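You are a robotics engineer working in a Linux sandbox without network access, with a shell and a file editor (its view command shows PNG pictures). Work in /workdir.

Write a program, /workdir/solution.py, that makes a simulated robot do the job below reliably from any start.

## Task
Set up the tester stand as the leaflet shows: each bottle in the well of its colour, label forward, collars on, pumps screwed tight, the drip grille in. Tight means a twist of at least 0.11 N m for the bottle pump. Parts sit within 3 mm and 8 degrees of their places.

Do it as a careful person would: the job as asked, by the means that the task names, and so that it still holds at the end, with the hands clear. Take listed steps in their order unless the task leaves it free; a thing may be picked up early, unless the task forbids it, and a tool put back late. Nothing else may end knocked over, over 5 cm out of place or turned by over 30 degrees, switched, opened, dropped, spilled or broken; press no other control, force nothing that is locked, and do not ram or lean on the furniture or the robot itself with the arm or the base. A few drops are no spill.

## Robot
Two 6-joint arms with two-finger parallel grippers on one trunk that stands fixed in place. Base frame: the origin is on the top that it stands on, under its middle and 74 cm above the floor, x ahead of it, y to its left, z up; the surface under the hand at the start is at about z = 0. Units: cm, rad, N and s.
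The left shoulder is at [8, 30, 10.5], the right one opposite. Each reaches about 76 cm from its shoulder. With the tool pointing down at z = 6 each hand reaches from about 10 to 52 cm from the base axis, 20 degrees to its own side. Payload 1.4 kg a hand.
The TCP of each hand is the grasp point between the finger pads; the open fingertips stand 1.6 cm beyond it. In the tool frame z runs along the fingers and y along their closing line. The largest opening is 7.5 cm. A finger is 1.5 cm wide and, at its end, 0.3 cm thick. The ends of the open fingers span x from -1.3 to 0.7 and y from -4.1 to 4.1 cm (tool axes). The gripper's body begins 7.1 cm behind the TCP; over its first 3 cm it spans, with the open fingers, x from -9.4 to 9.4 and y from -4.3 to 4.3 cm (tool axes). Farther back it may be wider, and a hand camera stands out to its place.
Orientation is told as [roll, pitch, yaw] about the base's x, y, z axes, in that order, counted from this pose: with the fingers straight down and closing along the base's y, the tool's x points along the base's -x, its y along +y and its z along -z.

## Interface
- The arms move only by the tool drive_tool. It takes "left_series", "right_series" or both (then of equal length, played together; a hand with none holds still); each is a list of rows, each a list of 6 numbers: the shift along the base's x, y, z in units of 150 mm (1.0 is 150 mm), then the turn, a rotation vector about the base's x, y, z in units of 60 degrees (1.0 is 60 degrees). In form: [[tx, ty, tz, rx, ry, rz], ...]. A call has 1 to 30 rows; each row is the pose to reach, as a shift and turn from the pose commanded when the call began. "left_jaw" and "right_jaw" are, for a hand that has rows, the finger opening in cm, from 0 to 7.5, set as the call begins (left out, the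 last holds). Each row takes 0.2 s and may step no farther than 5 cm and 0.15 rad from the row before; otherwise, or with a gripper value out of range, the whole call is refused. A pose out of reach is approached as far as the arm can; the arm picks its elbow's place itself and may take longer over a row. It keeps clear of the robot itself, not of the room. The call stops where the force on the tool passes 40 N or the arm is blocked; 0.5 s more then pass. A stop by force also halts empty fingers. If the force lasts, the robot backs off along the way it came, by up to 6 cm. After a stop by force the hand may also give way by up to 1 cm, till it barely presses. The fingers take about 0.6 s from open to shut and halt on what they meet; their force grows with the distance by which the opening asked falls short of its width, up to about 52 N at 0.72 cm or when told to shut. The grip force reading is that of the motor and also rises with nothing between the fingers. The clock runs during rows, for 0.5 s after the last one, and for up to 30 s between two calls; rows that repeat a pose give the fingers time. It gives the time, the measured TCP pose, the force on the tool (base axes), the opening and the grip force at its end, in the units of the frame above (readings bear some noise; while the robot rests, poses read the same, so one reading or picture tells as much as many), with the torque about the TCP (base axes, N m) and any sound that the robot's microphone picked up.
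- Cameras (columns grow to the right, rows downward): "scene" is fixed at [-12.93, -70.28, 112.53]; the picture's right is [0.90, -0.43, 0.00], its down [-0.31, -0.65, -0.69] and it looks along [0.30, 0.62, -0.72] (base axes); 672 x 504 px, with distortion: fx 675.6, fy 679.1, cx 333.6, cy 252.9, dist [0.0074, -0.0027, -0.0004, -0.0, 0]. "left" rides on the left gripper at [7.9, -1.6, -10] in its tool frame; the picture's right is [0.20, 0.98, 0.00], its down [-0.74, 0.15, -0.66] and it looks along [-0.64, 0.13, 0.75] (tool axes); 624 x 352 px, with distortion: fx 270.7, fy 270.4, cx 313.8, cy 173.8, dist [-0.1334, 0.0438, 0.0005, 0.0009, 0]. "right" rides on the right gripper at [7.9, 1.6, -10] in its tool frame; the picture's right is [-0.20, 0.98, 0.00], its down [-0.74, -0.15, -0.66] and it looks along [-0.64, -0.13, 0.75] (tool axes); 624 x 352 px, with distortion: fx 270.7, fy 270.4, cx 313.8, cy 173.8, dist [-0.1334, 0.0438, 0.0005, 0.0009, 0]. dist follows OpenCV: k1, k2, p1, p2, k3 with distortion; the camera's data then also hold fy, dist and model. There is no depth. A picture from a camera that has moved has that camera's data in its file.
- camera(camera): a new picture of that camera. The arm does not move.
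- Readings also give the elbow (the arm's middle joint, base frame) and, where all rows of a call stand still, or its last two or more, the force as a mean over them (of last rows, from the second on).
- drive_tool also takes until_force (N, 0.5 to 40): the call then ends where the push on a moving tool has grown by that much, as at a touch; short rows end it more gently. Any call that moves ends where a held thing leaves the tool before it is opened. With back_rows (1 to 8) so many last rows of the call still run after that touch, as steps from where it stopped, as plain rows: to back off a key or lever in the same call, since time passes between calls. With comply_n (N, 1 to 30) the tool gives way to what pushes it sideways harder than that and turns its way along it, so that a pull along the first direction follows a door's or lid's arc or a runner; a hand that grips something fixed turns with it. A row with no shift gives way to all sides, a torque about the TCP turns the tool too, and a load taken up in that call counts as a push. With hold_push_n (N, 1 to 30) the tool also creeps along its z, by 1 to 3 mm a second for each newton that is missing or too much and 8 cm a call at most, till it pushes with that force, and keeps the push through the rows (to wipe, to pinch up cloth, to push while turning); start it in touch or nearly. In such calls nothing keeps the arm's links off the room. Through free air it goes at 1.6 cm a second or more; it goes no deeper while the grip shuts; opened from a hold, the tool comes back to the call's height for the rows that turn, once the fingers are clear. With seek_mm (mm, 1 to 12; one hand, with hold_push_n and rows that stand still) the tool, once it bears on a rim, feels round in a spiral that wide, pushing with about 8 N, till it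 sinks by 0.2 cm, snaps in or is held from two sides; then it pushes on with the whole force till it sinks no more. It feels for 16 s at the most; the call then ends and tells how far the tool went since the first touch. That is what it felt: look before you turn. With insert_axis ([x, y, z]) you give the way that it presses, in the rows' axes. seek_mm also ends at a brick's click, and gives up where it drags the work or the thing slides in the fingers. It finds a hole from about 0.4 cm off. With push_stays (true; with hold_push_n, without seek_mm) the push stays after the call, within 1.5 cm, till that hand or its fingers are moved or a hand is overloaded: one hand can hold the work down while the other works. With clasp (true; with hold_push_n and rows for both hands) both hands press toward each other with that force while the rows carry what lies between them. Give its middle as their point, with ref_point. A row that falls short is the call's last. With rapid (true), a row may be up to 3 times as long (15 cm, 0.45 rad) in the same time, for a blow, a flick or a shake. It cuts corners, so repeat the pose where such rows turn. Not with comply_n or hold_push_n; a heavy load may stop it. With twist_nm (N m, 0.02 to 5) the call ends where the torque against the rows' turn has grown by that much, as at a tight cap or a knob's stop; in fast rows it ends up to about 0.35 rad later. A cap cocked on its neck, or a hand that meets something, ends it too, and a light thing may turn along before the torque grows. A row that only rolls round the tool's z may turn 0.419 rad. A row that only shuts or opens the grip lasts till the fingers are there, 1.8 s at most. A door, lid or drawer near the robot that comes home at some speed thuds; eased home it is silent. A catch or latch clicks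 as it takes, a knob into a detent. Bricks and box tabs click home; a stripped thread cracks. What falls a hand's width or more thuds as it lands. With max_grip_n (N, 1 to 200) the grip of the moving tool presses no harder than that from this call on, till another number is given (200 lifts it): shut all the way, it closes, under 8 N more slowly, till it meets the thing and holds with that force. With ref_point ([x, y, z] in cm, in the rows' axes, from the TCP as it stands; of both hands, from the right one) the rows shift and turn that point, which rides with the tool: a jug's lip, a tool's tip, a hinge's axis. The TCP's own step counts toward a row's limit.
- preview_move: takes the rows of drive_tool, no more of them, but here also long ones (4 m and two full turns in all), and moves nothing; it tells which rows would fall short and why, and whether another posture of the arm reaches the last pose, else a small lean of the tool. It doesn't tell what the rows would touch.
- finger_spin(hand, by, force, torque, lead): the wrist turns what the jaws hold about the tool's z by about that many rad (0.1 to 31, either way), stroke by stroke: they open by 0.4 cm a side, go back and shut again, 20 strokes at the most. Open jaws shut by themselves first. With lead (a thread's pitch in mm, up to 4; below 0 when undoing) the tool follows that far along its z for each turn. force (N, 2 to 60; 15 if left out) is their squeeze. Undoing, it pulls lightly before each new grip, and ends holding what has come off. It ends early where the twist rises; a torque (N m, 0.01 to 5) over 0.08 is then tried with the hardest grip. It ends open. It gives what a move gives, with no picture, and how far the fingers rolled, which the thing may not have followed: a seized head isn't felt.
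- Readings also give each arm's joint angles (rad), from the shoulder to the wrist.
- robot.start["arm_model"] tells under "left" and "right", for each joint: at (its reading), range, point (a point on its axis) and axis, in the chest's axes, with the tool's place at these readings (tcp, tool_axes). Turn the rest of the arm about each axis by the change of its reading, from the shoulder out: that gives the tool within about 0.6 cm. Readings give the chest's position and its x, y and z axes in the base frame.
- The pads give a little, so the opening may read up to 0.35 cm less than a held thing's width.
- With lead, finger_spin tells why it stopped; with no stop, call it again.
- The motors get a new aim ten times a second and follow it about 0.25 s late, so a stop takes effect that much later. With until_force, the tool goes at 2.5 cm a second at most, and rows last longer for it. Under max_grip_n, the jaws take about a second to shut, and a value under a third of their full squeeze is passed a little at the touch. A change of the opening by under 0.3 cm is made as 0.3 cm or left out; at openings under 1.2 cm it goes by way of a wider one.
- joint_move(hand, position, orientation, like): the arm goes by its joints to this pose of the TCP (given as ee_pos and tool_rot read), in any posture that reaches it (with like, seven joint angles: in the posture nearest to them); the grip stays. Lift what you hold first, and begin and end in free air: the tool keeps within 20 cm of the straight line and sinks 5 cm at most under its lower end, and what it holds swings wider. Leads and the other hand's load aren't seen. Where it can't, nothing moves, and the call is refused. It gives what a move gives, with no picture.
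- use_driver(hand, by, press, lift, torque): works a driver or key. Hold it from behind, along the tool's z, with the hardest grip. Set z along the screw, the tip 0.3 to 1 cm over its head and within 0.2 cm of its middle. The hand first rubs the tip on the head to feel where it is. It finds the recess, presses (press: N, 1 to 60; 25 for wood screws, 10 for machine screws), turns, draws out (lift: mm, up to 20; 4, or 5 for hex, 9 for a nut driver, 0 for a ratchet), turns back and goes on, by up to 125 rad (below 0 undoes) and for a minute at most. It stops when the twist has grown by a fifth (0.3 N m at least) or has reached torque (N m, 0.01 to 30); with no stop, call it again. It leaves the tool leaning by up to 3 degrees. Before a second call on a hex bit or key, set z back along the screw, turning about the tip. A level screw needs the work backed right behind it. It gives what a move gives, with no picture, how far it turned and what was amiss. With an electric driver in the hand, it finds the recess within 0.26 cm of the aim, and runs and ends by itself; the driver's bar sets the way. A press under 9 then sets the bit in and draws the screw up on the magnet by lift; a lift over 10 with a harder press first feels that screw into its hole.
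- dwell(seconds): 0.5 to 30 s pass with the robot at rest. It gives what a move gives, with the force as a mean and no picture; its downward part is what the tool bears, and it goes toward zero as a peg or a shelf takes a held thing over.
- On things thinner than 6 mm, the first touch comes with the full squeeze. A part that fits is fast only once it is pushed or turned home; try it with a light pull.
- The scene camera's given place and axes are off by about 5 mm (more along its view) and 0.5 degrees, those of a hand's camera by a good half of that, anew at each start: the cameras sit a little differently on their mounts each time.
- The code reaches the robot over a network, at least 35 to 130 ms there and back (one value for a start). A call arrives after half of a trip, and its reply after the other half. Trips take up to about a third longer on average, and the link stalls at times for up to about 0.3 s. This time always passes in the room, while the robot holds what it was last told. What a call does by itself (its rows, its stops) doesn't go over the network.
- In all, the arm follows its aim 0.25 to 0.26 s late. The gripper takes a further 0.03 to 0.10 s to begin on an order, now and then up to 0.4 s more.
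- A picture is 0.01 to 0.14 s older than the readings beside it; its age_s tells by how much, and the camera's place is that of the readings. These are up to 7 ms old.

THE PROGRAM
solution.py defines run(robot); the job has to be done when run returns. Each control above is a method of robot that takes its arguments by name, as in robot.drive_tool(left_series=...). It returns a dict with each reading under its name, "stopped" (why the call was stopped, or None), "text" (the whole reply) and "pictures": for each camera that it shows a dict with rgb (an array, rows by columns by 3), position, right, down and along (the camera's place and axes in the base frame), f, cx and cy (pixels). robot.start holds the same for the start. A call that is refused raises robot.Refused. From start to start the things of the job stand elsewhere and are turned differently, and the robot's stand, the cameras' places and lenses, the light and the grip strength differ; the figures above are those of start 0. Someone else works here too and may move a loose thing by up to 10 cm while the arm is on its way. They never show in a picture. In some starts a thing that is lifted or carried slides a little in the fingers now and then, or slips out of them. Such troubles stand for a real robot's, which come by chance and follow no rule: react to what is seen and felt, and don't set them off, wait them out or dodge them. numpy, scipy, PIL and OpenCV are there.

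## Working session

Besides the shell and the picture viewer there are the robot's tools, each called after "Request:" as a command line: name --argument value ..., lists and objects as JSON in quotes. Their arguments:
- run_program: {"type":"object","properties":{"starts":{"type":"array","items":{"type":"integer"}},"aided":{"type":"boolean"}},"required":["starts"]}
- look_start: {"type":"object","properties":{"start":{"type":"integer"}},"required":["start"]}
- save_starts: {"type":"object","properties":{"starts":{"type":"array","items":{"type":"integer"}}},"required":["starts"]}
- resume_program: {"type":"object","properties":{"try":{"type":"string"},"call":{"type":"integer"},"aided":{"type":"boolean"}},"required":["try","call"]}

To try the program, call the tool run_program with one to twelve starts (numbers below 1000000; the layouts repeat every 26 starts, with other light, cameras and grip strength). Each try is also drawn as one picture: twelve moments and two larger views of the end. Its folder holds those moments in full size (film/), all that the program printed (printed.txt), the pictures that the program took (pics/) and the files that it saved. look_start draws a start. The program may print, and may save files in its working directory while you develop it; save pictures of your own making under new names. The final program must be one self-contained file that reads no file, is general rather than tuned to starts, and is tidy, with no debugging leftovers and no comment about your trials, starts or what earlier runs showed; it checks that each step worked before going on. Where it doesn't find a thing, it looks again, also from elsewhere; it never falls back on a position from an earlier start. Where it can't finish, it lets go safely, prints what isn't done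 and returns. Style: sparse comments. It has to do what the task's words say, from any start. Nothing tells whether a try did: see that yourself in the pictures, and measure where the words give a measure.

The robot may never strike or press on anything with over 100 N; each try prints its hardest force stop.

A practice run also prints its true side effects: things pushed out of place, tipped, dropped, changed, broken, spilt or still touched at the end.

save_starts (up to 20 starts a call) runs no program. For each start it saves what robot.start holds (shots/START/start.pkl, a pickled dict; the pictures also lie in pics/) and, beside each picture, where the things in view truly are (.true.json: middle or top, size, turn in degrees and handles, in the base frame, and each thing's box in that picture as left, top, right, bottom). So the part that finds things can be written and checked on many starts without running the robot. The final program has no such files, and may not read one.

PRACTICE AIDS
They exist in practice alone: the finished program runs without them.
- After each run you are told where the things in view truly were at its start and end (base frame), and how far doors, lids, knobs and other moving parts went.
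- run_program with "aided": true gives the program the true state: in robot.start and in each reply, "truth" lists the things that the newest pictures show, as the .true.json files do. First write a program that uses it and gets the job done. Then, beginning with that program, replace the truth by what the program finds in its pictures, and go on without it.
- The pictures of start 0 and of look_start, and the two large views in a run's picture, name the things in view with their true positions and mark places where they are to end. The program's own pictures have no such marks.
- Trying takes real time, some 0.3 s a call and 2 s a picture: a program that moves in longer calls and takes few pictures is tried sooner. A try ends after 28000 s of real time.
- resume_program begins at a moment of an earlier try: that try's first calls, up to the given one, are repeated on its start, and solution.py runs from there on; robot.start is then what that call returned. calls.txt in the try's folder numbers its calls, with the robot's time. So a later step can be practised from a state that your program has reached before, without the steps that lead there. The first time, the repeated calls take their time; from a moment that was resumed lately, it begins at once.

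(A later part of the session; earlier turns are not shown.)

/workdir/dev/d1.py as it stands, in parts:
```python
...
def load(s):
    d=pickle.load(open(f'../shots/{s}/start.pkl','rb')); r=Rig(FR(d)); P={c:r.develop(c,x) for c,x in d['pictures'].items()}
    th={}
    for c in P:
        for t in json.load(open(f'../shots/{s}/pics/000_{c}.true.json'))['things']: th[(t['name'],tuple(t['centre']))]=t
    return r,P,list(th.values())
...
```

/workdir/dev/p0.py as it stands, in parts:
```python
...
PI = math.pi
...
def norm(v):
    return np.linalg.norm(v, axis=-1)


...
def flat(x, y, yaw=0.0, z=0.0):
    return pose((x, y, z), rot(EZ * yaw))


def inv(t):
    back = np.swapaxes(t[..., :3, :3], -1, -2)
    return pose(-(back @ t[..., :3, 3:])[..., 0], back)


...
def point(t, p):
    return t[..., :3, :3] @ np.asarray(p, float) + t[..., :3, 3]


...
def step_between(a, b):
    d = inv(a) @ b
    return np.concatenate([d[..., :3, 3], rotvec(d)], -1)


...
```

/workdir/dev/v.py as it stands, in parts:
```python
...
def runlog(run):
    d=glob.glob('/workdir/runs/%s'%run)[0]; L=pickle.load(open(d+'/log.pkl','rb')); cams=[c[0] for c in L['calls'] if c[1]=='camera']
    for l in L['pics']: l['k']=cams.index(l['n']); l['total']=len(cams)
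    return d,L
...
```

```bash
cd /workdir/dev; cat p4.py p6.py
```

```text
# ---------------------------------------------------------------- keeping clear

FAR = 4.0
MAST = np.array([(0, 0, 2, 6.0)] + [(-0.25 * z, 0, z, 4.0) for z in range(6, 60, 5)])


def distance_to(solid, points):
    d = np.abs((points - solid.frame[:3, 3]) @ solid.frame[:3, :3]) - solid.half
    x, y = d[..., 0] + solid.radius, d[..., 1] + solid.radius
    side = np.hypot(np.maximum(x, 0), np.maximum(y, 0)) + np.minimum(np.maximum(x, y), 0) - solid.radius
    return np.hypot(np.maximum(side, 0), np.maximum(d[..., 2], 0)) + np.minimum(np.maximum(side, d[..., 2]), 0)


class Room:
    """What one arm has to keep clear of: things, and the balls of the mast and the other arm."""

    def __init__(self, hand, things, balls, ground=0.0):
        self.hand, self.balls, self.ground = hand, balls, ground
        self.solids = [(solid, thing.MARGIN * (k == 0)) for thing in things for k, solid in enumerate(thing.solids())]

    def gaps(self, balls):
        """For each set of balls, the least distance to anything but the table, up to FAR."""
        shape, balls = balls.shape[:-1], balls.reshape(-1, 4)
        gaps = np.full(len(balls), FAR)
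        low, high = (balls[:, :3] - balls[:, 3:] - FAR).T.copy(), (balls[:, :3] + balls[:, 3:] + FAR).T.copy()

        def near(centre, size):
            a, b = centre - size, centre + size
            k = np.flatnonzero((low[2] < b[2]) & (low[1] < b[1]) & (high[1] > a[1]))
            return k[(low[0, k] < b[0]) & (high[0, k] > a[0])]

        for solid, margin in self.solids:
            k = near(solid.frame[:3, 3], np.abs(solid.frame[:3, :3]) @ solid.half)
            if len(k):
                gaps[k] = np.minimum(gaps[k], distance_to(solid, balls[k, :3]) - balls[k, 3] - margin)
        for group in self.balls:
            a, b = (group[:, :3] - group[:, 3:]).min(0), (group[:, :3] + group[:, 3:]).max(0)
            k = near((a + b) / 2, (b - a) / 2)
            if len(k):
                gaps[k] = np.minimum(gaps[k], (cdist(balls[k, :3], group[:, :3]) - group[:, 3]).min(1) - balls[k, 3])
        return gaps.reshape(shape).min(-1)

    def clearance(self, q, at_tool, table=0.0):
        """The arm's least distance to the room and to itself; the table counts as that much farther unless it is hit."""
        if not len(q):
            return np.zeros(0)
        balls = arm_balls(self.hand, q, at_tool)
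        own = sum(map(len, LINK_BALLS.values()))
        hand = balls[:, own:]
        column = np.hypot(norm(hand[..., :2] - BASES[self.hand][:2]), np.maximum(hand[..., 2] - 12, 0)) - 7.3 - hand[..., 3]
        folded = norm(hand[:, ::3, None, :3] - balls[:, None, :8, :3]) - hand[:, ::3, None, 3] - balls[:, None, :8, 3]
        tip = forward(self.hand, q)[:, None, :3, 3]
        balls[..., 3] += 0.04 * np.clip(norm(balls[..., :3] - tip) - 3, 0, 25)
        floor = (balls[:, own - 5:, 2] - balls[:, own - 5:, 3]).min(1) - self.ground
        return np.min([self.gaps(balls), floor + table * (floor > -0.05), column.min(1), folded.min((1, 2)) + 0.5], 0)


def travel(a, b):
    """Roughly how many rows it takes from one posture to another."""
    return norm((b - a) * (11, 10, 9, 7, 7, 6))


def route(room, start, goal, at_tool, pool, cruise, upright=None):
    """Postures that lead clear of the room from start to goal, at the height cruise where that is no long way round."""
    hand = room.hand
    ends = room.clearance(np.array([start, goal]), at_tool, 0.5)

    def between(a, b):
        return a + (b - a) * np.linspace(0, 1, 3 + int(2.2 * travel(a, b)))[:, None]

    def passable(q):
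        tools = forward(hand, q)
        grown = [gap - 0.25 + 0.12 * travel(end, q) for gap, end in zip(ends, (start, goal))]
        good = room.clearance(q, at_tool, 0.5) >= np.minimum(2.2, np.minimum(*grown))
        return good if upright is None else good & (tools[:, 2, :3] @ upright[0] > math.cos(upright[1]))

    raised = [end + (0, -lift, bend, pitch, 0, 0) for end in (start, (start + goal) / 2, goal) for lift, bend, pitch in
              ((0.06, 0, 0.06), (0.12, 0, 0.1), (0.25, 0, 0.1), (0.3, -0.15, 0.1), (0.45, 0.1, 0.1), (0.5, -0.2, 0.2))]
    nearest = pool[np.argsort(travel(start, pool) + travel(goal, pool))]
    for count in (6, 60, 160):
        nodes = np.r_[raised, nearest[:3 * count:3]]
        nodes = nodes[slack(nodes) > 0.1]
        nodes = np.r_[[start, goal], nodes[passable(nodes)] if len(nodes) else nodes]
        heights = [carry(forward(hand, nodes[:, None] * share + nodes * (1 - share)), at_tool[::9, :3])[..., 2].min(-1)
                   for share in (0.17, 0.5, 0.83)]
        cost = travel(nodes[:, None], nodes) * (1 + np.interp(heights, (0, cruise, 50), (0.15 * cruise, 0, 1.5)).mean(0)) + 3
        known = set()
        for _ in range(40 + count):
            before = dijkstra(cost, indices=0, return_predecessors=True)[1]
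            if before[1] < 0:
                break
            way = [1]
            while way[0]:
                way.insert(0, before[way[0]])
            for a, b in zip(way, way[1:]):
                if (a, b) not in known and not passable(between(nodes[a], nodes[b])).all():
                    cost[a, b] = cost[b, a] = np.inf
                    break
                known.add((a, b))
            else:
                return nodes[way[1:]]
    return None


# ---------------------------------------------------------------- driving an arm

class Trouble(Exception):
    """A step did not work; it is looked at and tried anew."""


class HemmedIn(Trouble):
    def __init__(self, arm):
        super().__init__(f"the {arm.hand} arm finds no free way")
        self.arm = arm


class Arm:
    """Joint angles are true ones unless they are called readings; the aim is what the motors are reckoned to be told."""

    def __init__(self, robot, hand, calibration):
        self.robot, self.hand, self.calibration = robot, hand, calibration
        self.read(robot.start)
        self.aim, self.lost, self.sharp, self.setbacks = self.reading.copy(), True, 1.0, 0
        self.load, self.grip, self.seized, self.span = None, np.eye(4), np.eye(4), 0.0
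        self.error, self.parked = np.eye(4), False

    def read(self, reply):
        self.reply, hand = reply, self.hand
        self.shown = pose(reply[hand + "_ee_pos"], Rotation.from_euler("xyz", reply[hand + "_tool_rot"]).as_matrix() @ TOOL_DOWN)
        self.reading = inverse(hand, self.shown)[0]
        joints = joints_read(hand, reply[hand + "_joint angles"])
        if np.abs(self.reading - joints).max() > 0.02:
            self.reading = joints
        self.width, self.force = reply[hand + "_gripper_width"], norm(reply[hand + "_contact_force"])

    @property
    def zeros(self):
        return self.calibration.zeros(self.hand)

    @property
    def q(self):
        return self.reading + self.zeros

    @property
    def tool(self):
        return self.error @ forward(self.hand, self.q)

    def solve(self, tools):
        return inverse(self.hand, tools, self.zeros)

    def balls(self, width=None):
        balls = gripper_balls(self.hand, self.width if width is None else width)
        if self.load is None:
            return balls
        return np.r_[balls, np.c_[carry(self.grip, self.load.skin), np.zeros(len(self.load.skin))]]

    def friction(self, q):
        """How far each joint stays behind its aim; the shoulder's share grows with the weight that it bears."""
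        frames = links(self.hand, q)
        lever = sum(share * norm(frames[k][..., :2, 3] - BASES[self.hand][:2]) for k, share in ((2, 0.18), (3, 0.36), (5, 0.36), (6, 0.1)))
        out = np.tile([0.0055, 0, 0.014, 0.0125, 0.0145, 0.012], (len(q), 1))
        out[:, 1] = 0.0008 * np.maximum(lever - 4, 6)
        return out

    def send(self, aims, jaw=None, **options):
        aims = list(np.clip(aims, LOWER + 0.003, UPPER - 0.003))
        chain, k = [self.aim] + aims, 0
        while k < len(chain) - 1:
            step = displacement(*forward(self.hand, chain[k:k + 2]))
            if norm(step[:3]) > 4.9 or norm(step[3:]) > 0.147:
                chain.insert(k + 1, (chain[k] + chain[k + 1]) / 2)
            else:
                k += 1
        if jaw is not None:
            options[self.hand + "_jaw"] = float(np.clip(jaw, 0, 7.5))
        for part in np.array_split(chain[1:], (len(chain) + 28) // 30):
            rows = displacement(forward(self.hand, self.aim), forward(self.hand, part)) / np.repeat([15, PI / 3], 3)
            self.read(self.robot.drive_tool(**{self.hand + "_series": rows.tolist()}, **options))
            self.aim = part[-1]
            if self.reply["stopped"]:
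                self.aim, self.lost = self.reading.copy(), True
                return self.reply["stopped"]
        return None

    def lead(self, path):
        """The aims for a path of postures: past each by what the joints' friction takes."""
        path = np.array(path) - self.zeros
        senses, sense = [], np.zeros(6)
        for step in np.diff(np.r_[[self.reading], path], axis=0):
            sense = np.where(np.abs(step) > 0.0012 / min(len(path), 4), np.sign(step), sense)
            senses.append(sense)
        return path + self.friction(path) * np.array(senses), sense

    def follow(self, path, free=True, **options):
        """Drives through postures, one a row; in free air, where it ends tells what the aim truly is."""
        aims, sense = self.lead(path)
        stopped = self.send(np.r_[aims, aims[-1:]], **options)
        if stopped:
            raise Trouble(f"the {self.hand} arm was stopped: {stopped}")
        if free and self.force < 16:
            lag, friction = self.aim - self.reading, self.friction(self.reading[None])[0]
            short = np.where(sense != 0, lag - friction * sense, lag - np.clip(lag, -friction, friction))
            self.aim = self.aim - short * np.where(self.lost | (np.abs(short) > 0.011), 0.9, 0.45)
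            self.lost = False

    def glide(self, postures, pace=1.0, **options):
        path = [self.q]
        for q in postures:
            tools = forward(self.hand, path[-1] + (q - path[-1]) * np.linspace(0, 1, 9)[:, None])
            steps = displacement(tools[:-1], tools[1:])
            rows = 8 * max(norm(steps[:, :3]).max() / 4.6, norm(steps[:, 3:]).max() / 0.138)
            rows = max(rows, np.abs(q - path[-1]).max() / 0.2) / pace
            path += list(np.linspace(path[-1], q, 2 + int(rows))[1:]) + [q]
        self.follow(path[1:-1], **options)

    def line(self, tool, speed=8.0, exact=True, **options):
        """Drives straight to a pose of the tool, at that many cm a second; unless exact, joints may stop at their ends."""
        step = displacement(self.tool, tool)
        rows = 1 + int(5 * max(norm(step[:3]), 20 * norm(step[3:])) / speed)
        path, margin = self.solve(inv(self.error) @ blend(self.tool, tool, np.arange(1, rows + 1) / rows))
        if exact and margin.min() < -0.03:
            raise Trouble(f"the {self.hand} arm can't reach so far")
        self.follow(path, **options)

    def miss(self, tool, marks, weights=(1, 1, 0.4)):
        """How far the worst of some points of the tool is from where that pose has it."""
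        return norm((carry(self.tool, marks) - carry(tool, marks)) * weights).max()

    def settle(self, tool, within, marks=np.outer([-3, 1], EZ), weights=(1, 1, 0.4)):
        for _ in range(4):
            if self.miss(tool, marks, weights) < within or self.force > 16:
                break
            self.line(tool)

    def jaws(self, width, force=200):
        if self.send([self.aim], width, max_grip_n=force):
            raise Trouble(f"the {self.hand} fingers were stopped")

    def let_go(self, width):
        self.load = None
        if self.send([self.aim], width, max_grip_n=200):
            self.jaws(width)
        self.aim, self.lost = self.reading.copy(), True


# ---------------------------------------------------------------- the robot in its room

def posture_pool(hand, count=2500):
    """Postures spread over the space above the table, with the tool between straight down and level."""
    random = np.random.default_rng(1)
    swing, out, z, turn = (random.uniform(*ends, 12 * count) for ends in ((-2.4, 2.4), (12, 62), (14, 36), (-2.1, 2.1)))
    swing *= np.where(np.arange(len(swing)) % 2, 1.0, 0.6)
    lean = np.c_[random.normal(0, 0.35, len(z)), -random.uniform(-0.45, 1.15, len(z)), 0 * z]
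    tools = hinge(2, swing, BASES[hand] * (1, 1, 0)) @ pose(np.c_[out, 0 * z, z], rot(lean) @ leaning(turn, 0 * z))
    q, margin = inverse(hand, tools)
    return q[margin > 0.14][:count]


def has_flats(thing, grip):
    """Whether the pads lie on flat sides of the thing, not on a round part."""
    return isinstance(thing, Grille) or (isinstance(thing, Bottle) and point(inv(grip), PADS)[2] < Bottle.SHOULDER)


def squeezed(thing, grip):
    """The thing's pose in the tool's frame once the pads have centred the part between them and squared it up."""
    part = min(thing.SOLIDS, key=lambda solid: distance_to(solid, point(inv(grip), PADS))).frame
    axes = (grip @ part)[:3, :3]
    closing = axes[1] * (1, 1, isinstance(thing, Grille))
    closing = closing * (np.abs(closing) == np.abs(closing).max()) if has_flats(thing, grip) else closing
    grip = turned(grip, np.cross(axes @ unit(closing), EY), PADS)
    return shifted(grip, -(grip @ part)[1, 3] * EY)


def slipped(tool, grip, swings, slides, asides=(0,)):
    """The grip after the thing has swung between the pads, and slid down and across them."""
    down = -tool[2, :3] * (1, 0, 1)
    return [shifted(turned(grip, swing * EY, PADS), slide * down + aside * np.cross(down, EY))
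            for swing, slide, aside in grid(swings, slides, asides)]


def in_grip(thing, tool, grip, slide):
    """How a held thing may lie otherwise than thought: it slides along the pads, swings between them, spins."""
    place = tool @ grip
    arm = place[:3, 3] - point(tool, PADS)
    skew = 0.008 + 0.08 * slide * isinstance(thing, Pump)
    sizes = np.array([slide, 0.05, slide, skew, 0.25 * slide, skew])
    spin = 0 if has_flats(thing, grip) or isinstance(thing, Collar) else 0.03 + 0.2 * slide
    ways = [np.r_[axis, 0, 0, 0] for axis in tool[:3, :3].T] + [np.r_[np.cross(axis, arm), axis] for axis in tool[:3, :3].T]
    ways = np.c_[np.array(ways).T * sizes, np.r_[0, 0, 0, spin * place[:3, 2]]]
    return ways @ ways.T


class Rig:
    """The arms and cameras, and what is known of the things round them."""

    def __init__(self, robot):
        self.robot, self.calibration = robot, Calibration({})
        self.arms = {hand: Arm(robot, hand, self.calibration) for hand in HANDS}
        self.pools = {hand: posture_pool(hand) for hand in HANDS}
        self.stand, self.fixtures, self.things = None, [], []
        for camera, data in robot.start["pictures"].items():
            mount = Picture(data).given
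            self.calibration.given[camera] = inv(self.arms[camera].shown) @ mount if camera in HANDS else mount

    def other(self, arm):
        return self.arms["right" if arm.hand == "left" else "left"]

    def standing(self, *without):
        held = [arm.load for arm in self.arms.values()]
        return [t for t in [self.stand] + self.fixtures + self.things if t and t not in held and t not in without]

    def seated(self, kind):
        return [thing for thing in self.things if isinstance(thing, kind) and thing.seated]

    def loose(self, *without):
        return [thing for thing in self.standing(self.stand, *self.fixtures, *without) if not thing.seated]

    def gaps(self, thing, places, others):
        """How far the thing would be from the others at each place."""
        points = carry(places, thing.skin)
        return Room(None, others, []).gaps(np.concatenate([points, 0 * points[..., :1]], -1))

    def room(self, arm, *without, alone=False):
        other = self.other(arm)
        balls = [MAST, np.array([(*BASES[other.hand][:2], z, 7.5) for z in (3, 11)])]
        if not alone:
            balls.append(arm_balls(other.hand, other.q, other.balls()[::2] + (0, 0, 0, 1.2)))
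        all_bottles_known = sum(isinstance(thing, Bottle) and thing.merit > 1 for thing in self.things) == len(COLOURS)
        return Room(arm.hand, self.standing(*without), balls, 0.0 if all_bottles_known or alone else 10.3)

    def covers(self, *without):
        held = [s for arm in self.arms.values() if arm.load and arm.load not in without for s in arm.load.solids(arm.tool @ arm.grip)]
        return Covers([s for thing in self.standing(*without) if thing.sure for s in thing.solids()] + held)

    def develop(self, camera, data):
        picture, arm = Picture(data, camera), self.arms.get(camera)
        if arm:
            reading, _ = inverse(camera, picture.given @ inv(self.calibration.given[camera]))
            arm.reading = reading if np.abs(reading - arm.reading).max() < 0.02 else arm.reading
            picture.q, picture.width, picture.pose = arm.reading, arm.width, self.calibration.mount(camera)
            for cloud in finger_clouds(arm.width):
                picture.hide(cloud, 3)
            picture.hidden[296:] = picture.hidden[282:, 170:450] = 1
        picture.pose = self.calibration.camera(camera, picture.q)
        picture.hide_balls(MAST, 1)
        for each in self.arms.values():
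            picture.hide(corners(block(5, 5, 0, 11, 5, flat(*BASES[each.hand][:2]))), 1)
            balls = arm_balls(each.hand, each.q, gripper_balls(each.hand, each.width)[-24:])
            picture.hide_balls(balls[:8] if each is arm else balls, 2)
            if each is not arm:
                for cloud in finger_clouds(each.width):
                    picture.hide(carry(each.tool, cloud), 4)
        return picture

    def offset_of(self, bottle, picture, spread):
        """How far off its place a seated bottle's neck seems in the picture, going by its neighbours and the collars too."""
        parts = [(part, self.covers(part)) for part in self.standing()
                 if part.seated and isinstance(part, (Bottle, Collar)) and picture.shows(picture.project(carry(part.pose, part.skin))).any()]
        neck = bottle.pose @ pose(10.5 * EZ)

        def draw(edges):
            for part, covers in parts:
                edges.include(part.draw, inv(neck) @ part.pose, 1.0 if part is bottle else 0.4,
                              lambda eye, points: ~covers.block(point(neck, eye), carry(neck, points)))

        best = None
        for start in shifted(neck, np.outer([0, 1, -1], 1.2 * spread * EZ)):
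            fit = Fit(draw, start, [picture], np.repeat([spread, 0.005], 3), (9, 5, 3, 2, 2), neck)
            best = fit if best is None or fit.support > 1.05 * best.support else best
            if best.quality > 0.7:
                break
        return (best.pose - neck)[:3, 3] * (best.quality > 0.35 and best.support > 12)

    def look(self, camera, bottle=None):
        """A new picture; where it shows the stand, or that seated bottle, it tells where the camera and its hand truly are."""
        picture, arm = self.develop(camera, self.robot.camera(camera=camera)["pictures"][camera]), self.arms.get(camera)
        placed = self.stand and self.calibration.see_stand(picture, self.stand.draw, self.covers(self.stand))
        if placed:
            shift, self.stand.pose = self.calibration.stand() @ inv(self.stand.pose), self.calibration.stand()
            for thing in self.standing(self.stand):
                thing.pose = shift @ thing.pose
        if arm:
            reckoned = picture.pose[:3, 3]
            picture.pose = picture.pose if placed else arm.error @ picture.pose
            if bottle:
                drift = picture.pose[:3, 3] - self.offset_of(bottle, picture, 0.15 if placed else 0.35) - reckoned
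                picture.pose = pose(reckoned + unit(drift) * min(norm(drift), 0.8), picture.pose[:3, :3])
            picture.tool = picture.pose @ inv(self.calibration.mount(camera))
            arm.error = picture.tool @ inv(forward(camera, arm.q))
        return picture

    def see_load(self, arm, picture):
        """Finds how the held thing lies in the hand, where it may have slid or swung; tells whether it was seen there."""
        thing, tool, covers = arm.load, picture.tool, self.covers(arm.load)
        thing.pose = tool @ arm.grip

        def fit(grip, slide, reaches):
            return Fit(thing.draw, tool @ grip, [picture], in_grip(thing, tool, grip, slide), np.minimum(reaches, thing.FINEST), covers=covers)

        def worth(fit):
            """A pump that is tilted toward the camera looks much like one that is tilted away."""
            return fit.support - 50 * isinstance(thing, Pump) * angle_between(fit.pose[:3, 2], (tool @ arm.seized)[:3, 2])

        def search(starts):
            return max((fit(start, 0.35, (12, 7, 4, 3, 2)) for start in starts), key=worth)

        best, starts, tall = fit(arm.seized, 0.07, (4, 3, 2, 2)), [arm.seized], isinstance(thing, Bottle)
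        if best.quality < 0.85 * arm.sharp:
            swing = min(0.45, 3 / norm(thing.skin).max())
            starts = slipped(tool, arm.seized, np.linspace(-swing, swing, 5), [0, 0.7, 1.5][:2 + tall])
            if isinstance(thing, Grille):
                starts = [squeezed(thing, inv(tool) @ align_grille(picture, tool @ start)) for start in starts[::2]]
        other = search(starts)
        if max(best.quality, other.quality) < 0.5 and best.share > 0.2 and not isinstance(thing, Grille):
            starts = slipped(tool, arm.seized, np.arange(-4, 5) * 0.2, np.arange(6 if tall else 2) * 0.8, [-1.1, 0, 1.1])
            far = search(starts + ([] if tall else thing.variants(arm.seized)))
            other = far if far.quality > 0.55 and far.support > 22 else other
        moved = worth(other) > 1.1 * best.support + 2 and other.quality > 0.4
        if moved:
            best, grip = other, inv(tool) @ other.pose
            arm.seized = grip if isinstance(thing, Pump) else squeezed(thing, grip)
        seen = best.quality > 0.3 and best.support > 8
        if seen and moved and isinstance(thing, Grille):
            shift = pose((count_slots(picture, best.pose, covers) or 0) * EX)
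            if abs(shift[0, 3]) < 3:
                best.pose, arm.seized = best.pose @ shift, arm.seized @ shift
        if seen:
            arm.grip, arm.sharp = inv(tool) @ best.pose, best.quality if moved else max(best.quality, 0.9 * arm.sharp)
        thing.pose = tool @ arm.grip
        return seen

    def go(self, arm, goal, jaw=None, upright=None):
        """Takes the arm to a posture, clear of everything, with the other arm out of the way."""
        self.park(self.other(arm))
        self.steer(arm, goal, jaw, upright)

    def steer(self, arm, goal, jaw=None, upright=None):
        balls = arm.balls() if jaw is None or abs(jaw - arm.width) < 1 else np.r_[finger_balls(jaw)[::2], arm.balls()]
        way = route(self.room(arm), arm.q, goal, balls, self.pools[arm.hand], 5 if arm.load else 13, upright)
        if way is None:
            raise HemmedIn(arm)
        arm.error, arm.parked = np.eye(4), False
        arm.glide(way, jaw=jaw)

    def resting(self, arm, swing):
        outward = hinge(2, swing * np.sign(BASES[arm.hand][1]), BASES[arm.hand] * (1, 1, 0))
        return arm.solve(outward @ pose((25, 0, 21), leaning([0], [0.3])[0]))[0]

    def park(self, arm):
        if not arm.parked:
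            postures = np.array([self.resting(arm, swing) for swing in (0.8, 1.2, 0.4, 1.6)])
            self.steer(arm, postures[self.room(arm).clearance(postures, arm.balls()).round(1).argmax()])
            arm.parked = True
```

```bash
cd /workdir/dev; cat > /tmp/e.py <<'E'
from lib import *
import glob
for r in sorted(glob.glob('../runs/0[23]*_start*')):
    s=int(r.split('start')[1])
    if s%26!=13: continue
    try: L=pickle.load(open(r+'/log.pkl','rb'))
    except Exception as e: continue
    last=None
    for p in L['pics']:
        T=[t for t in (p['truth'] or []) if 'pump' in t['name'] and t['centre'][0]>62]
        E=[t for t in p.get('things',[]) if t[0]=='Pump' and t[2][0,3]>62 and t[2][1,3]<-30]
        if T:
            t=T[0]; k=(t['centre'],t['yaw'],t['tilt'])
            if k!=last: print(r[8:],p['n'],p['cam'],k,[ (point(e[2],[0,0,-1.4]).round(1),e[3]) for e in E]); last=k
E
PYTHONPATH=. python /tmp/e.py | cut -c1-200; cat e10.py; cat v.py
```

```text
import sys as _sys, io as _io

def run(robot):
    out=_sys.stdout; _sys.stdout=buf=_io.StringIO(); t0=_time.time(); c0=_time.process_time(); p=Proxy(robot)
    try: _run(p)
    except Exception: print('CRASH',_tb.format_exc()[-900:])
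    _sys.stdout=out; s=buf.getvalue(); open('out.txt','w').write(s)
    print(s.strip().split('\n')[-1][:200],'troubles',s.count('TROUBLE'),'crash',s.count('CRASH'),'t %d wall %d cpu %d'%(p.t,_time.time()-t0,_time.process_time()-c0))
    dump()
def _run(robot):
    job=Job(robot); job.get_bearings(); job.calibrate_both(); job.attempt(lambda: job.search(*ORDER), 3); save_state(job,'s0.pkl')
    job.due=lambda: Pump
    job.seats=lambda t: job.stand.pose@hinge(2,np.arange(24)*PI/12,Stand.WELLS[0]+Pump.REST*EZ)
    mf=job.move_for
    far=lambda t: isinstance(t,Pump) and norm(t.centre-BASES['right'])>64
    job.move_for=lambda t: job.plan(t,job.seats(t),aside=True) if (far(t) or job.holder(t)) else None
    job.in_the_way=lambda t: []
    for k in range(22):
        job.attempt(job.step)
        say('STATE',[(t.pose[:3,3].round(1),t.sure,t.stuck,t.failures) for t in job.of_kind(Pump) if far(t)],[(x['centre'],x['yaw']) for x in robot.truth or [] if 'pump' in x['name'] and x['centre'][0]>60])
        if not job.missing() and not any(far(t) for t in job.of_kind(Pump)) and not any(a.load for a in job.arms.values()): say('GOT IT'); break
from lib import *
import sys
def runlog(run):
    d=glob.glob('/workdir/runs/%s'%run)[0]; L=pickle.load(open(d+'/log.pkl','rb')); cams=[c[0] for c in L['calls'] if c[1]=='camera']
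    for l in L['pics']: l['k']=cams.index(l['n']); l['total']=len(cams)
    return d,L
def getpic(d,l):
    F=sorted((f for f in glob.glob(d+'/pics/*_*.png')),key=lambda f:int(f.split('/')[-1].split('_')[0])); f=F[len(F)-l['total']+l['k']:]
    p=Picture(loadpic(f[0][:-4]),l['cam']); p.pose=l['pose']; p.tool=l['tool']; p.q=l['q']; p.width=l['width']; p.hidden=np.unpackbits(l['hidden']).reshape(p.hidden.shape).astype(np.float32); return p
def things(l):
    L=[]
    for k,c,T,sure,seated,m in l['things']:
        t=globals()[k](T,c); t.sure,t.seated,t.merit=sure,seated,m; L.append(t)
    return L
def show(d,l,k=1.0):
    p=getpic(d,l); im=(255*np.clip(p.rgb*.62,0,1)**.8).astype(np.uint8); im[p.hidden>.5,2]=np.minimum(im[p.hidden>.5,2],230)+25; im=cv2.resize(im,None,fx=k,fy=k,interpolation=cv2.INTER_CUBIC)
    for t in things(l):
        if hasattr(t,'draw') and (p.project(t.centre)>-300).all():
            try: overlay(p,t.draw,t.pose,im,k,(-.5+.5/k,)*2,(255,0,0) if t.sure else (0,255,255))
            except Exception as e: pass
    if p.camera!='scene': im=im[::-1,::-1].copy()
    cv2.putText(im,'%d %s'%(l['n'],'S' if l['stand'] else ''),(3,14),0,.5,(255,255,0)); return im
if __name__=='__main__':
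    d,L=runlog(sys.argv[1]); k=float(sys.argv[2]); N=[int(x) for x in sys.argv[3:]]
    save(tile([show(d,min(L['pics'],key=lambda l:abs(l['n']-n)),k) for n in N],max(1,int(2.6/k))))Traceback (most recent call last):
  File "/tmp/e.py", line 1, in <module>
    from lib import *
  File "/workdir/dev/lib.py", line 1, in <module>
    from u import *
  File "/workdir/dev/u.py", line 1, in <module>
    import json, numpy as np, cv2, pickle
ModuleNotFoundError: No module named 'cv2'
```

```bash
cd /workdir/dev; echo $PYTHONPATH; PYTHONPATH=.:$PYTHONPATH python /tmp/e.py | cut -c1-200
```

```text
020_start13 6 scene ([75.0, -49.7, 1.5], -96.0, 93) []
023_start13 6 scene ([75.0, -49.7, 1.5], -96.0, 93) []
029_start1001 27 scene ([75.0, -49.7, 1.5], -96.0, 93) []
029_start1001 722 scene ([75.8, -47.5, 1.5], -77.0, 93) [(array([ 73.8, -51. ,   1.5]), False)]
029_start1001 880 right ([75.9, -45.0, 1.3], -38.0, 90) [(array([ 74.2, -46.5,   2.5]), False)]
029_start1001 945 right ([76.5, -44.8, 1.6], -54.0, 94) [(array([ 72. , -46.3,   1.4]), False)]
029_start39 27 scene ([75.0, -49.7, 1.5], -96.0, 93) [(array([ 66.3, -45. ,   1.9]), False)]
029_start39 619 scene ([75.6, -49.0, 1.3], -73.0, 90) [(array([ 73.6, -51.1,   2.1]), False)]
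029_start39 806 right ([75.7, -50.0, 1.3], -82.0, 90) [(array([ 74.3, -49.9,   1.7]), False), (array([ 71.3, -44.1,   1.8]), False), (array([ 64. , -38.3,   1.7]), np.False_)]
029_start39 865 right ([77.0, -49.3, 1.3], -75.0, 90) [(array([ 75.7, -50. ,   1.8]), True)]
030_start1053 27 scene ([75.0, -49.7, 1.5], -96.0, 93) []
030_start1053 727 right ([75.2, -49.1, 1.5], -94.0, 93) [(array([ 73.6, -51.3,   1.6]), True)]
030_start1053 735 scene ([75.1, -47.3, 1.3], -71.0, 90) [(array([ 73.6, -51.3,   1.6]), False)]
030_start1053 756 right ([75.9, -45.4, 1.3], -49.0, 90) [(array([ 73.9, -48.9,   1.8]), False), (array([ 64.4, -50.3,   2.3]), False)]
```

```bash
cd /workdir/dev; python v.py 030_start1053 1.0 720 725 727 729 735 741 743 745 750 756; sed -n '160,172p' ../runs/030_start1053/out.txt; grep -n "^7[23][0-9]" ../runs/030_start1053/calls.txt | cut -c1-200
```

```text
#701   turn r -138 0.15 False wound 694 seen 72 TRUE [48.5, -17.7, 9.3] yaw 69.0 tilt 0
#708   turn r -19 0.15 False wound 717 seen 49 TRUE [48.3, -17.8, 9.3] yaw 50.0 tilt 0
#715   turn r -52 0.25 True wound 730 seen 36 TRUE [48.3, -18.0, 9.3] yaw 39.0 tilt 0
#722   turn r -52 0.25 True wound 731 seen 36 TRUE [48.3, -18.0, 9.3] yaw 38.0 tilt 0
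#723 PICK pump right cost 27.0 lean -25 open 4.3 spot [-41.   8.] [ 72. -51.   2.] t 1343
the right fingers were stopped
#733 TROUBLE the right fingers were stopped 
#733   doubt pump [ 72. -51.   2.]
#739 PICK pump right cost 32.1 lean 13 open 2.0 spot [-40.  14.] [ 73. -49.   2.] t 1374
#752   doubt pump [ 73. -49.   2.]
the fingers closed to 0.0 cm on the pump
#752 TROUBLE the fingers closed to 0.0 cm on the pump 
no pump can be taken
720:720 1340.4 s drive_tool
721:721 1341.4 s drive_tool
722:722 1341.5 s camera
723:723 1343.1 s drive_tool
724:724 1350.5 s drive_tool
725:725 1350.6 s camera
726:726 1352.2 s drive_tool
727:727 1352.3 s camera
728:728 1354.1 s drive_tool
729:729 1355.3 s drive_tool
730:730 1356.3 s drive_tool
731:731 1357.5 s drive_tool
732:732 1358.8 s drive_tool
733:733 1360.8 s drive_tool
734:734 1364.8 s drive_tool
735:735 1364.9 s camera
736:736 1367.9 s drive_tool
737:737 1368.0 s camera
738:738 1373.5 s drive_tool
739:739 1373.6 s camera
```

View /tmp/a.png

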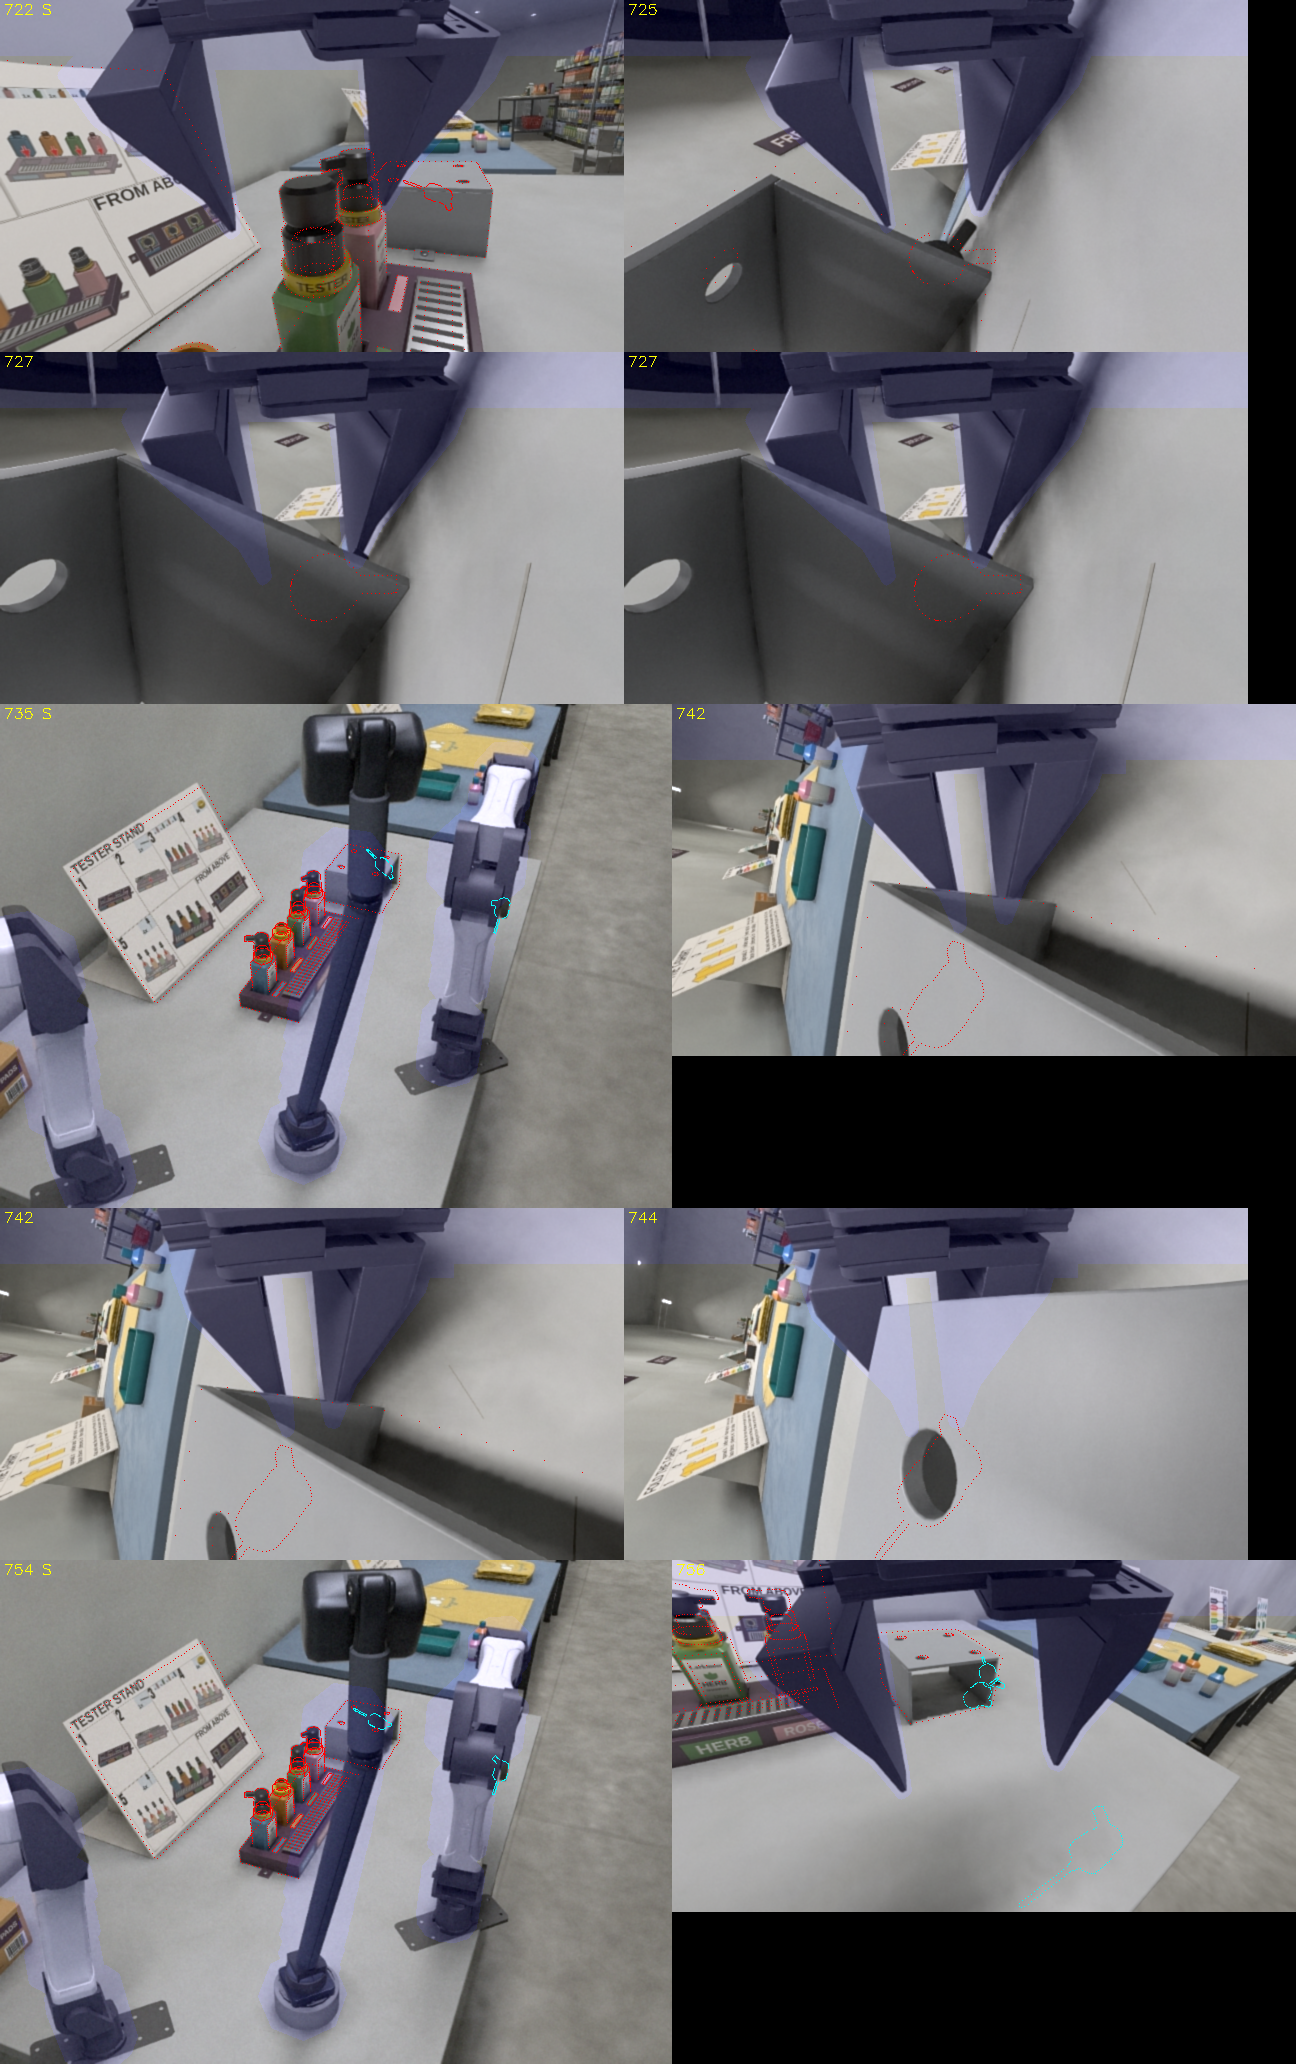

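```bash
cd /workdir/dev; cat > /tmp/e.py <<'E'
from v import *
for run in ('030_start1053','029_start39','029_start1001'):
  d,L=runlog(run); last=None; print(run)
  for p in L['pics']:
    E=[t for t in p.get('things',[]) if t[0]=='Pump' and t[2][0,3]>68 and t[2][1,3]<-40]
    if not E: continue
    S=p['things'][0][2]; e=E[0]; R=inv(S)@e[2]
    if last is None or norm(step_between(last,R))>.01:
        cam=p['pose'][:3,3]
        print(' ',p['n'],p['cam'],'S' if p['stand'] else '-','d %.0f'%norm(cam-e[2][:3,3]),cam.round(),(flat(42.95,-16.45,-PI/4)@R)[:3,3].round(1),'z',(flat(42.95,-16.45,-PI/4)@R)[:3,2].round(2),'x',(flat(42.95,-16.45,-PI/4)@R)[:3,0].round(2),e[3],round(e[5],1))
    last=R
E
PYTHONPATH=.:$PYTHONPATH python /tmp/e.py | cut -c1-200; cat p5.py | sed -n '1,258p' | grep -n "def " 
```

```text
030_start1053
  69 right - d 47 [ 30. -58.  20.] [ 74.1 -49.4   1.4] z [-0.99 -0.07 -0.08] x [ 0.09 -0.98 -0.2 ] False 4.1
  78 right - d 26 [ 53. -53.  19.] [ 73.7 -49.3   1.7] z [-1.   -0.07 -0.07] x [ 0.08 -0.95 -0.28] True 6.3
  597 right - d 26 [ 53. -53.  19.] [ 73.6 -49.4   1.6] z [-1.   -0.06 -0.06] x [ 0.08 -0.43 -0.9 ] True 6.6
  739 right - d 32 [ 57. -49.  30.] [ 73.9 -47.3   1.8] z [-0.95 -0.32 -0.01] x [ 0.3  -0.88 -0.36] True 6.5
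  766 right - d 32 [ 57. -49.  28.] [ 74.7 -46.    1.8] z [-0.76 -0.65  0.  ] x [ 0.6  -0.71 -0.37] False 0.6
  837 right - d 32 [ 57. -48.  29.] [ 74.6 -46.    1.7] z [-0.76 -0.65 -0.01] x [ 0.6  -0.7  -0.38] False 0.6
  839 right - d 32 [ 56. -49.  30.] [ 74.5 -46.3   2.1] z [-0.77 -0.64 -0.01] x [ 0.6  -0.71 -0.36] False 0.6
  841 right - d 27 [ 53. -53.  20.] [ 74.7 -46.1   2. ] z [-0.77 -0.64  0.  ] x [ 0.59 -0.71 -0.38] False 0.6
  865 right - d 39 [ 34. -47.  13.] [ 72.2 -50.3   2.1] z [-0.82  0.51 -0.27] x [-0.49 -0.86 -0.11] False 0.2
  908 right S d 68 [ 21. -31.  18.] [ 82.7 -56.6   1. ] z [-0.77  0.64 -0.02] x [ 0.61  0.72 -0.34] False 0.2
029_start39
  50 left S d 87 [28. 31. 25.] [ 71.9 -39.6   2.9] z [-0.83  0.55 -0.09] x [ 0.56  0.81 -0.19] False 0.5
  72 right - d 38 [ 37. -59.  15.] [ 73.4 -49.6   2. ] z [-1.   -0.07 -0.07] x [ 0.09 -0.98 -0.2 ] True 5.8
  621 right - d 42 [ 41. -50.  26.] [ 74.5 -48.6   0.8] z [-0.95 -0.31 -0.  ] x [ 0.29 -0.87 -0.39] False 2.8
  629 right - d 32 [ 56. -49.  29.] [ 74.  -48.7   1.6] z [-0.95 -0.3  -0.01] x [ 0.28 -0.89 -0.36] True 6.8
  787 right - d 51 [ 44. -33.  38.] [ 75.1 -49.2   0.7] z [-0.95 -0.31 -0.03] x [ 0.17 -0.43 -0.89] False 2.0
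  789 right - d 35 [ 45. -53.  23.] [ 74.1 -48.7   1.6] z [-0.95 -0.3  -0.01] x [ 0.28 -0.89 -0.37] True 5.0
  828 right - d 48 [ 30. -58.  21.] [ 72.9 -41.3   4.1] z [-0.54  0.75 -0.38] x [ 0.61  0.05 -0.79] False 1.0
  836 right - d 27 [ 53. -54.  19.] [ 74.2 -49.6   1.7] z [-0.99 -0.13 -0.02] x [-0.12  0.96 -0.24] False 0.6
  838 right - d 41 [ 41. -60.  24.] [ 74.2 -49.6   1.5] z [-0.99 -0.14 -0.  ] x [ 0.13 -0.92 -0.37] False 5.6
  840 right - d 26 [ 53. -52.  19.] [ 74.1 -49.4   1.7] z [-0.99 -0.14 -0.02] x [-0.13  0.95 -0.27] False 0.6
  842 right - d 27 [ 53. -53.  19.] [ 74.  -49.7   1.8] z [-0.99 -0.13 -0.02] x [-0.12  0.96 -0.27] False 0.6
  844 right - d 58 [ 23. -52.  31.] [ 73.9 -49.7   1.2] z [-0.99 -0.13  0.01] x [ 0.12 -0.93 -0.36] False 2.5
  848 right - d 32 [ 57. -49.  29.] [ 74.2 -49.7   1.8] z [-0.99 -0.14 -0.02] x [ 0.13 -0.93 -0.34] True 7.7
  865 right - d 28 [ 52. -53.  19.] [ 75.5 -48.8   1.7] z [-0.97 -0.25 -0.01] x [ 0.23 -0.9  -0.38] True 6.7
  877 right - d 14 [ 63. -45.  12.] [ 73.9 -48.1   2.9] z [-0.97 -0.24  0.05] x [ 0.2  -0.88 -0.43] True 6.7
  894 right - d 32 [ 56. -20.  19.] [ 72.4 -40.9   1.7] z [-0.48  0.87 -0.1 ] x [-0.06  0.08  0.99] False 0.1
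029_start1001
  73 right - d 33 [ 56. -20.  19.] [ 72.9 -41.8   1.7] z [-0.28  0.94 -0.18] x [ 0.55  0.   -0.83] False 0.7
  98 right - d 26 [ 53. -53.  19.] [ 73.9 -49.2   1.8] z [-0.99 -0.07 -0.08] x [ 0.09 -0.96 -0.28] True 6.4
  708 right S d 56 [ 42. -34.  44.] [ 74.1 -49.4   0.7] z [-0.99 -0.07 -0.08] x [ 0.1  -0.43 -0.9 ] False 2.0
  710 right - d 38 [ 38. -58.  14.] [ 73.3 -49.7   1.4] z [-1.   -0.07 -0.06] x [ 0.03  0.43 -0.9 ] True 4.1
  726 right - d 32 [ 57. -49.  29.] [ 74.5 -47.8   1.6] z [-0.92 -0.39 -0.07] x [ 0.39 -0.89 -0.22] True 6.6
  855 right S d 58 [ 27. -57.  37.] [ 74.  -47.3   2.1] z [-0.92 -0.38 -0.08] x [ 0.39 -0.9  -0.21] False 2.2
  861 right - d 27 [ 53. -53.  19.] [ 74.4 -47.5   1.8] z [-0.92 -0.39 -0.07] x [ 0.39 -0.89 -0.24] True 6.0
  880 right - d 27 [ 53. -53.  20.] [ 74.3 -46.3   2.3] z [-0.53 -0.83 -0.16] x [ 0.81 -0.45 -0.36] False 2.5
  884 right - d 31 [ 57. -49.  28.] [ 74.9 -45.9   1.5] z [-0.62 -0.78 -0.01] x [ 0.72 -0.57 -0.4 ] False 0.6
  894 right - d 27 [ 53. -53.  20.] [ 73.8 -47.1   1.3] z [-0.56 -0.82 -0.12] x [-0.16 -0.04  0.99] False 0.9
  896 right - d 62 [ 27. -74.  32.] [ 74.7 -45.8   1.3] z [-0.6  -0.8  -0.05] x [ 0.76 -0.55 -0.35] False 2.3
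  929 right - d 35 [ 46. -59.  22.] [ 72.4 -46.2   1.7] z [-0.36 -0.91  0.21] x [ 0.8  -0.42 -0.42] True 1.1
  947 right - d 33 [ 57. -49.  29.] [ 75.5 -45.7   1.5] z [-0.68 -0.73 -0.07] x [ 0.7  -0.62 -0.34] False 0.6
  949 right - d 33 [ 56. -49.  29.] [ 75.6 -45.6   1.8] z [-0.67 -0.73 -0.1 ] x [ 0.71 -0.61 -0.35] False 0.6
  951 right - d 28 [ 53. -53.  19.] [ 75.3 -45.7   2.2] z [-0.67 -0.73 -0.1 ] x [ 0.72 -0.61 -0.33] False 0.6
  955 right - d 27 [ 53. -53.  19.] [ 74.9 -45.5   2.2] z [-0.63 -0.76 -0.12] x [ 0.75 -0.57 -0.34] False 2.6
  967 right - d 32 [ 57. -49.  28.] [ 75.4 -45.8   1.7] z [-0.68 -0.73 -0.1 ] x [ 0.71 -0.61 -0.35] False 0.6
  969 right - d 28 [ 53. -53.  20.] [ 75.2 -45.8   2.3] z [-0.66 -0.74 -0.13] x [ 0.74 -0.6  -0.32] False 0.6
  971 right - d 28 [ 53. -53.  19.] [ 75.1 -45.8   1.9] z [-0.67 -0.73 -0.1 ] x [ 0.72 -0.61 -0.33] True 4.2
9:def fit_thing(thing, picture, starts, spread, reach, covers=None, prior=None):
11:    def fit(start, pixels):
14:    def merit(fit):
29:def blobs(picture, paint, free, z, areas):
43:def spot_stand(picture):
62:def guess_bottles(picture, free, colour, floors):
76:def guess_collars(picture, free, colour, floors):
82:def pump_attitudes(turns, slopes, rolls):
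88:def from_above(picture, step, z):
94:def guess_pumps(picture, free, colour, floors):
120:def slot_contrast(picture, places, slots, rows):
128:def best_run(gains, reach):
135:def strip_contrast(picture, place, slots):
144:def count_slots(picture, place, covers):
165:def best_striped(picture, place, steps, rows, lengthwise):
173:def align_grille(picture, place, sideways=0.3, turn=0.025, lengthwise=0, depth=1.2):
174:    def in_plane(side, angle):
185:def grille_on_edge(picture, place):
196:def guess_grilles(picture, free, colour, floors):
227:def label_evidence(picture, bottle, covers):
245:def spout_turn(picture, place, others):
```

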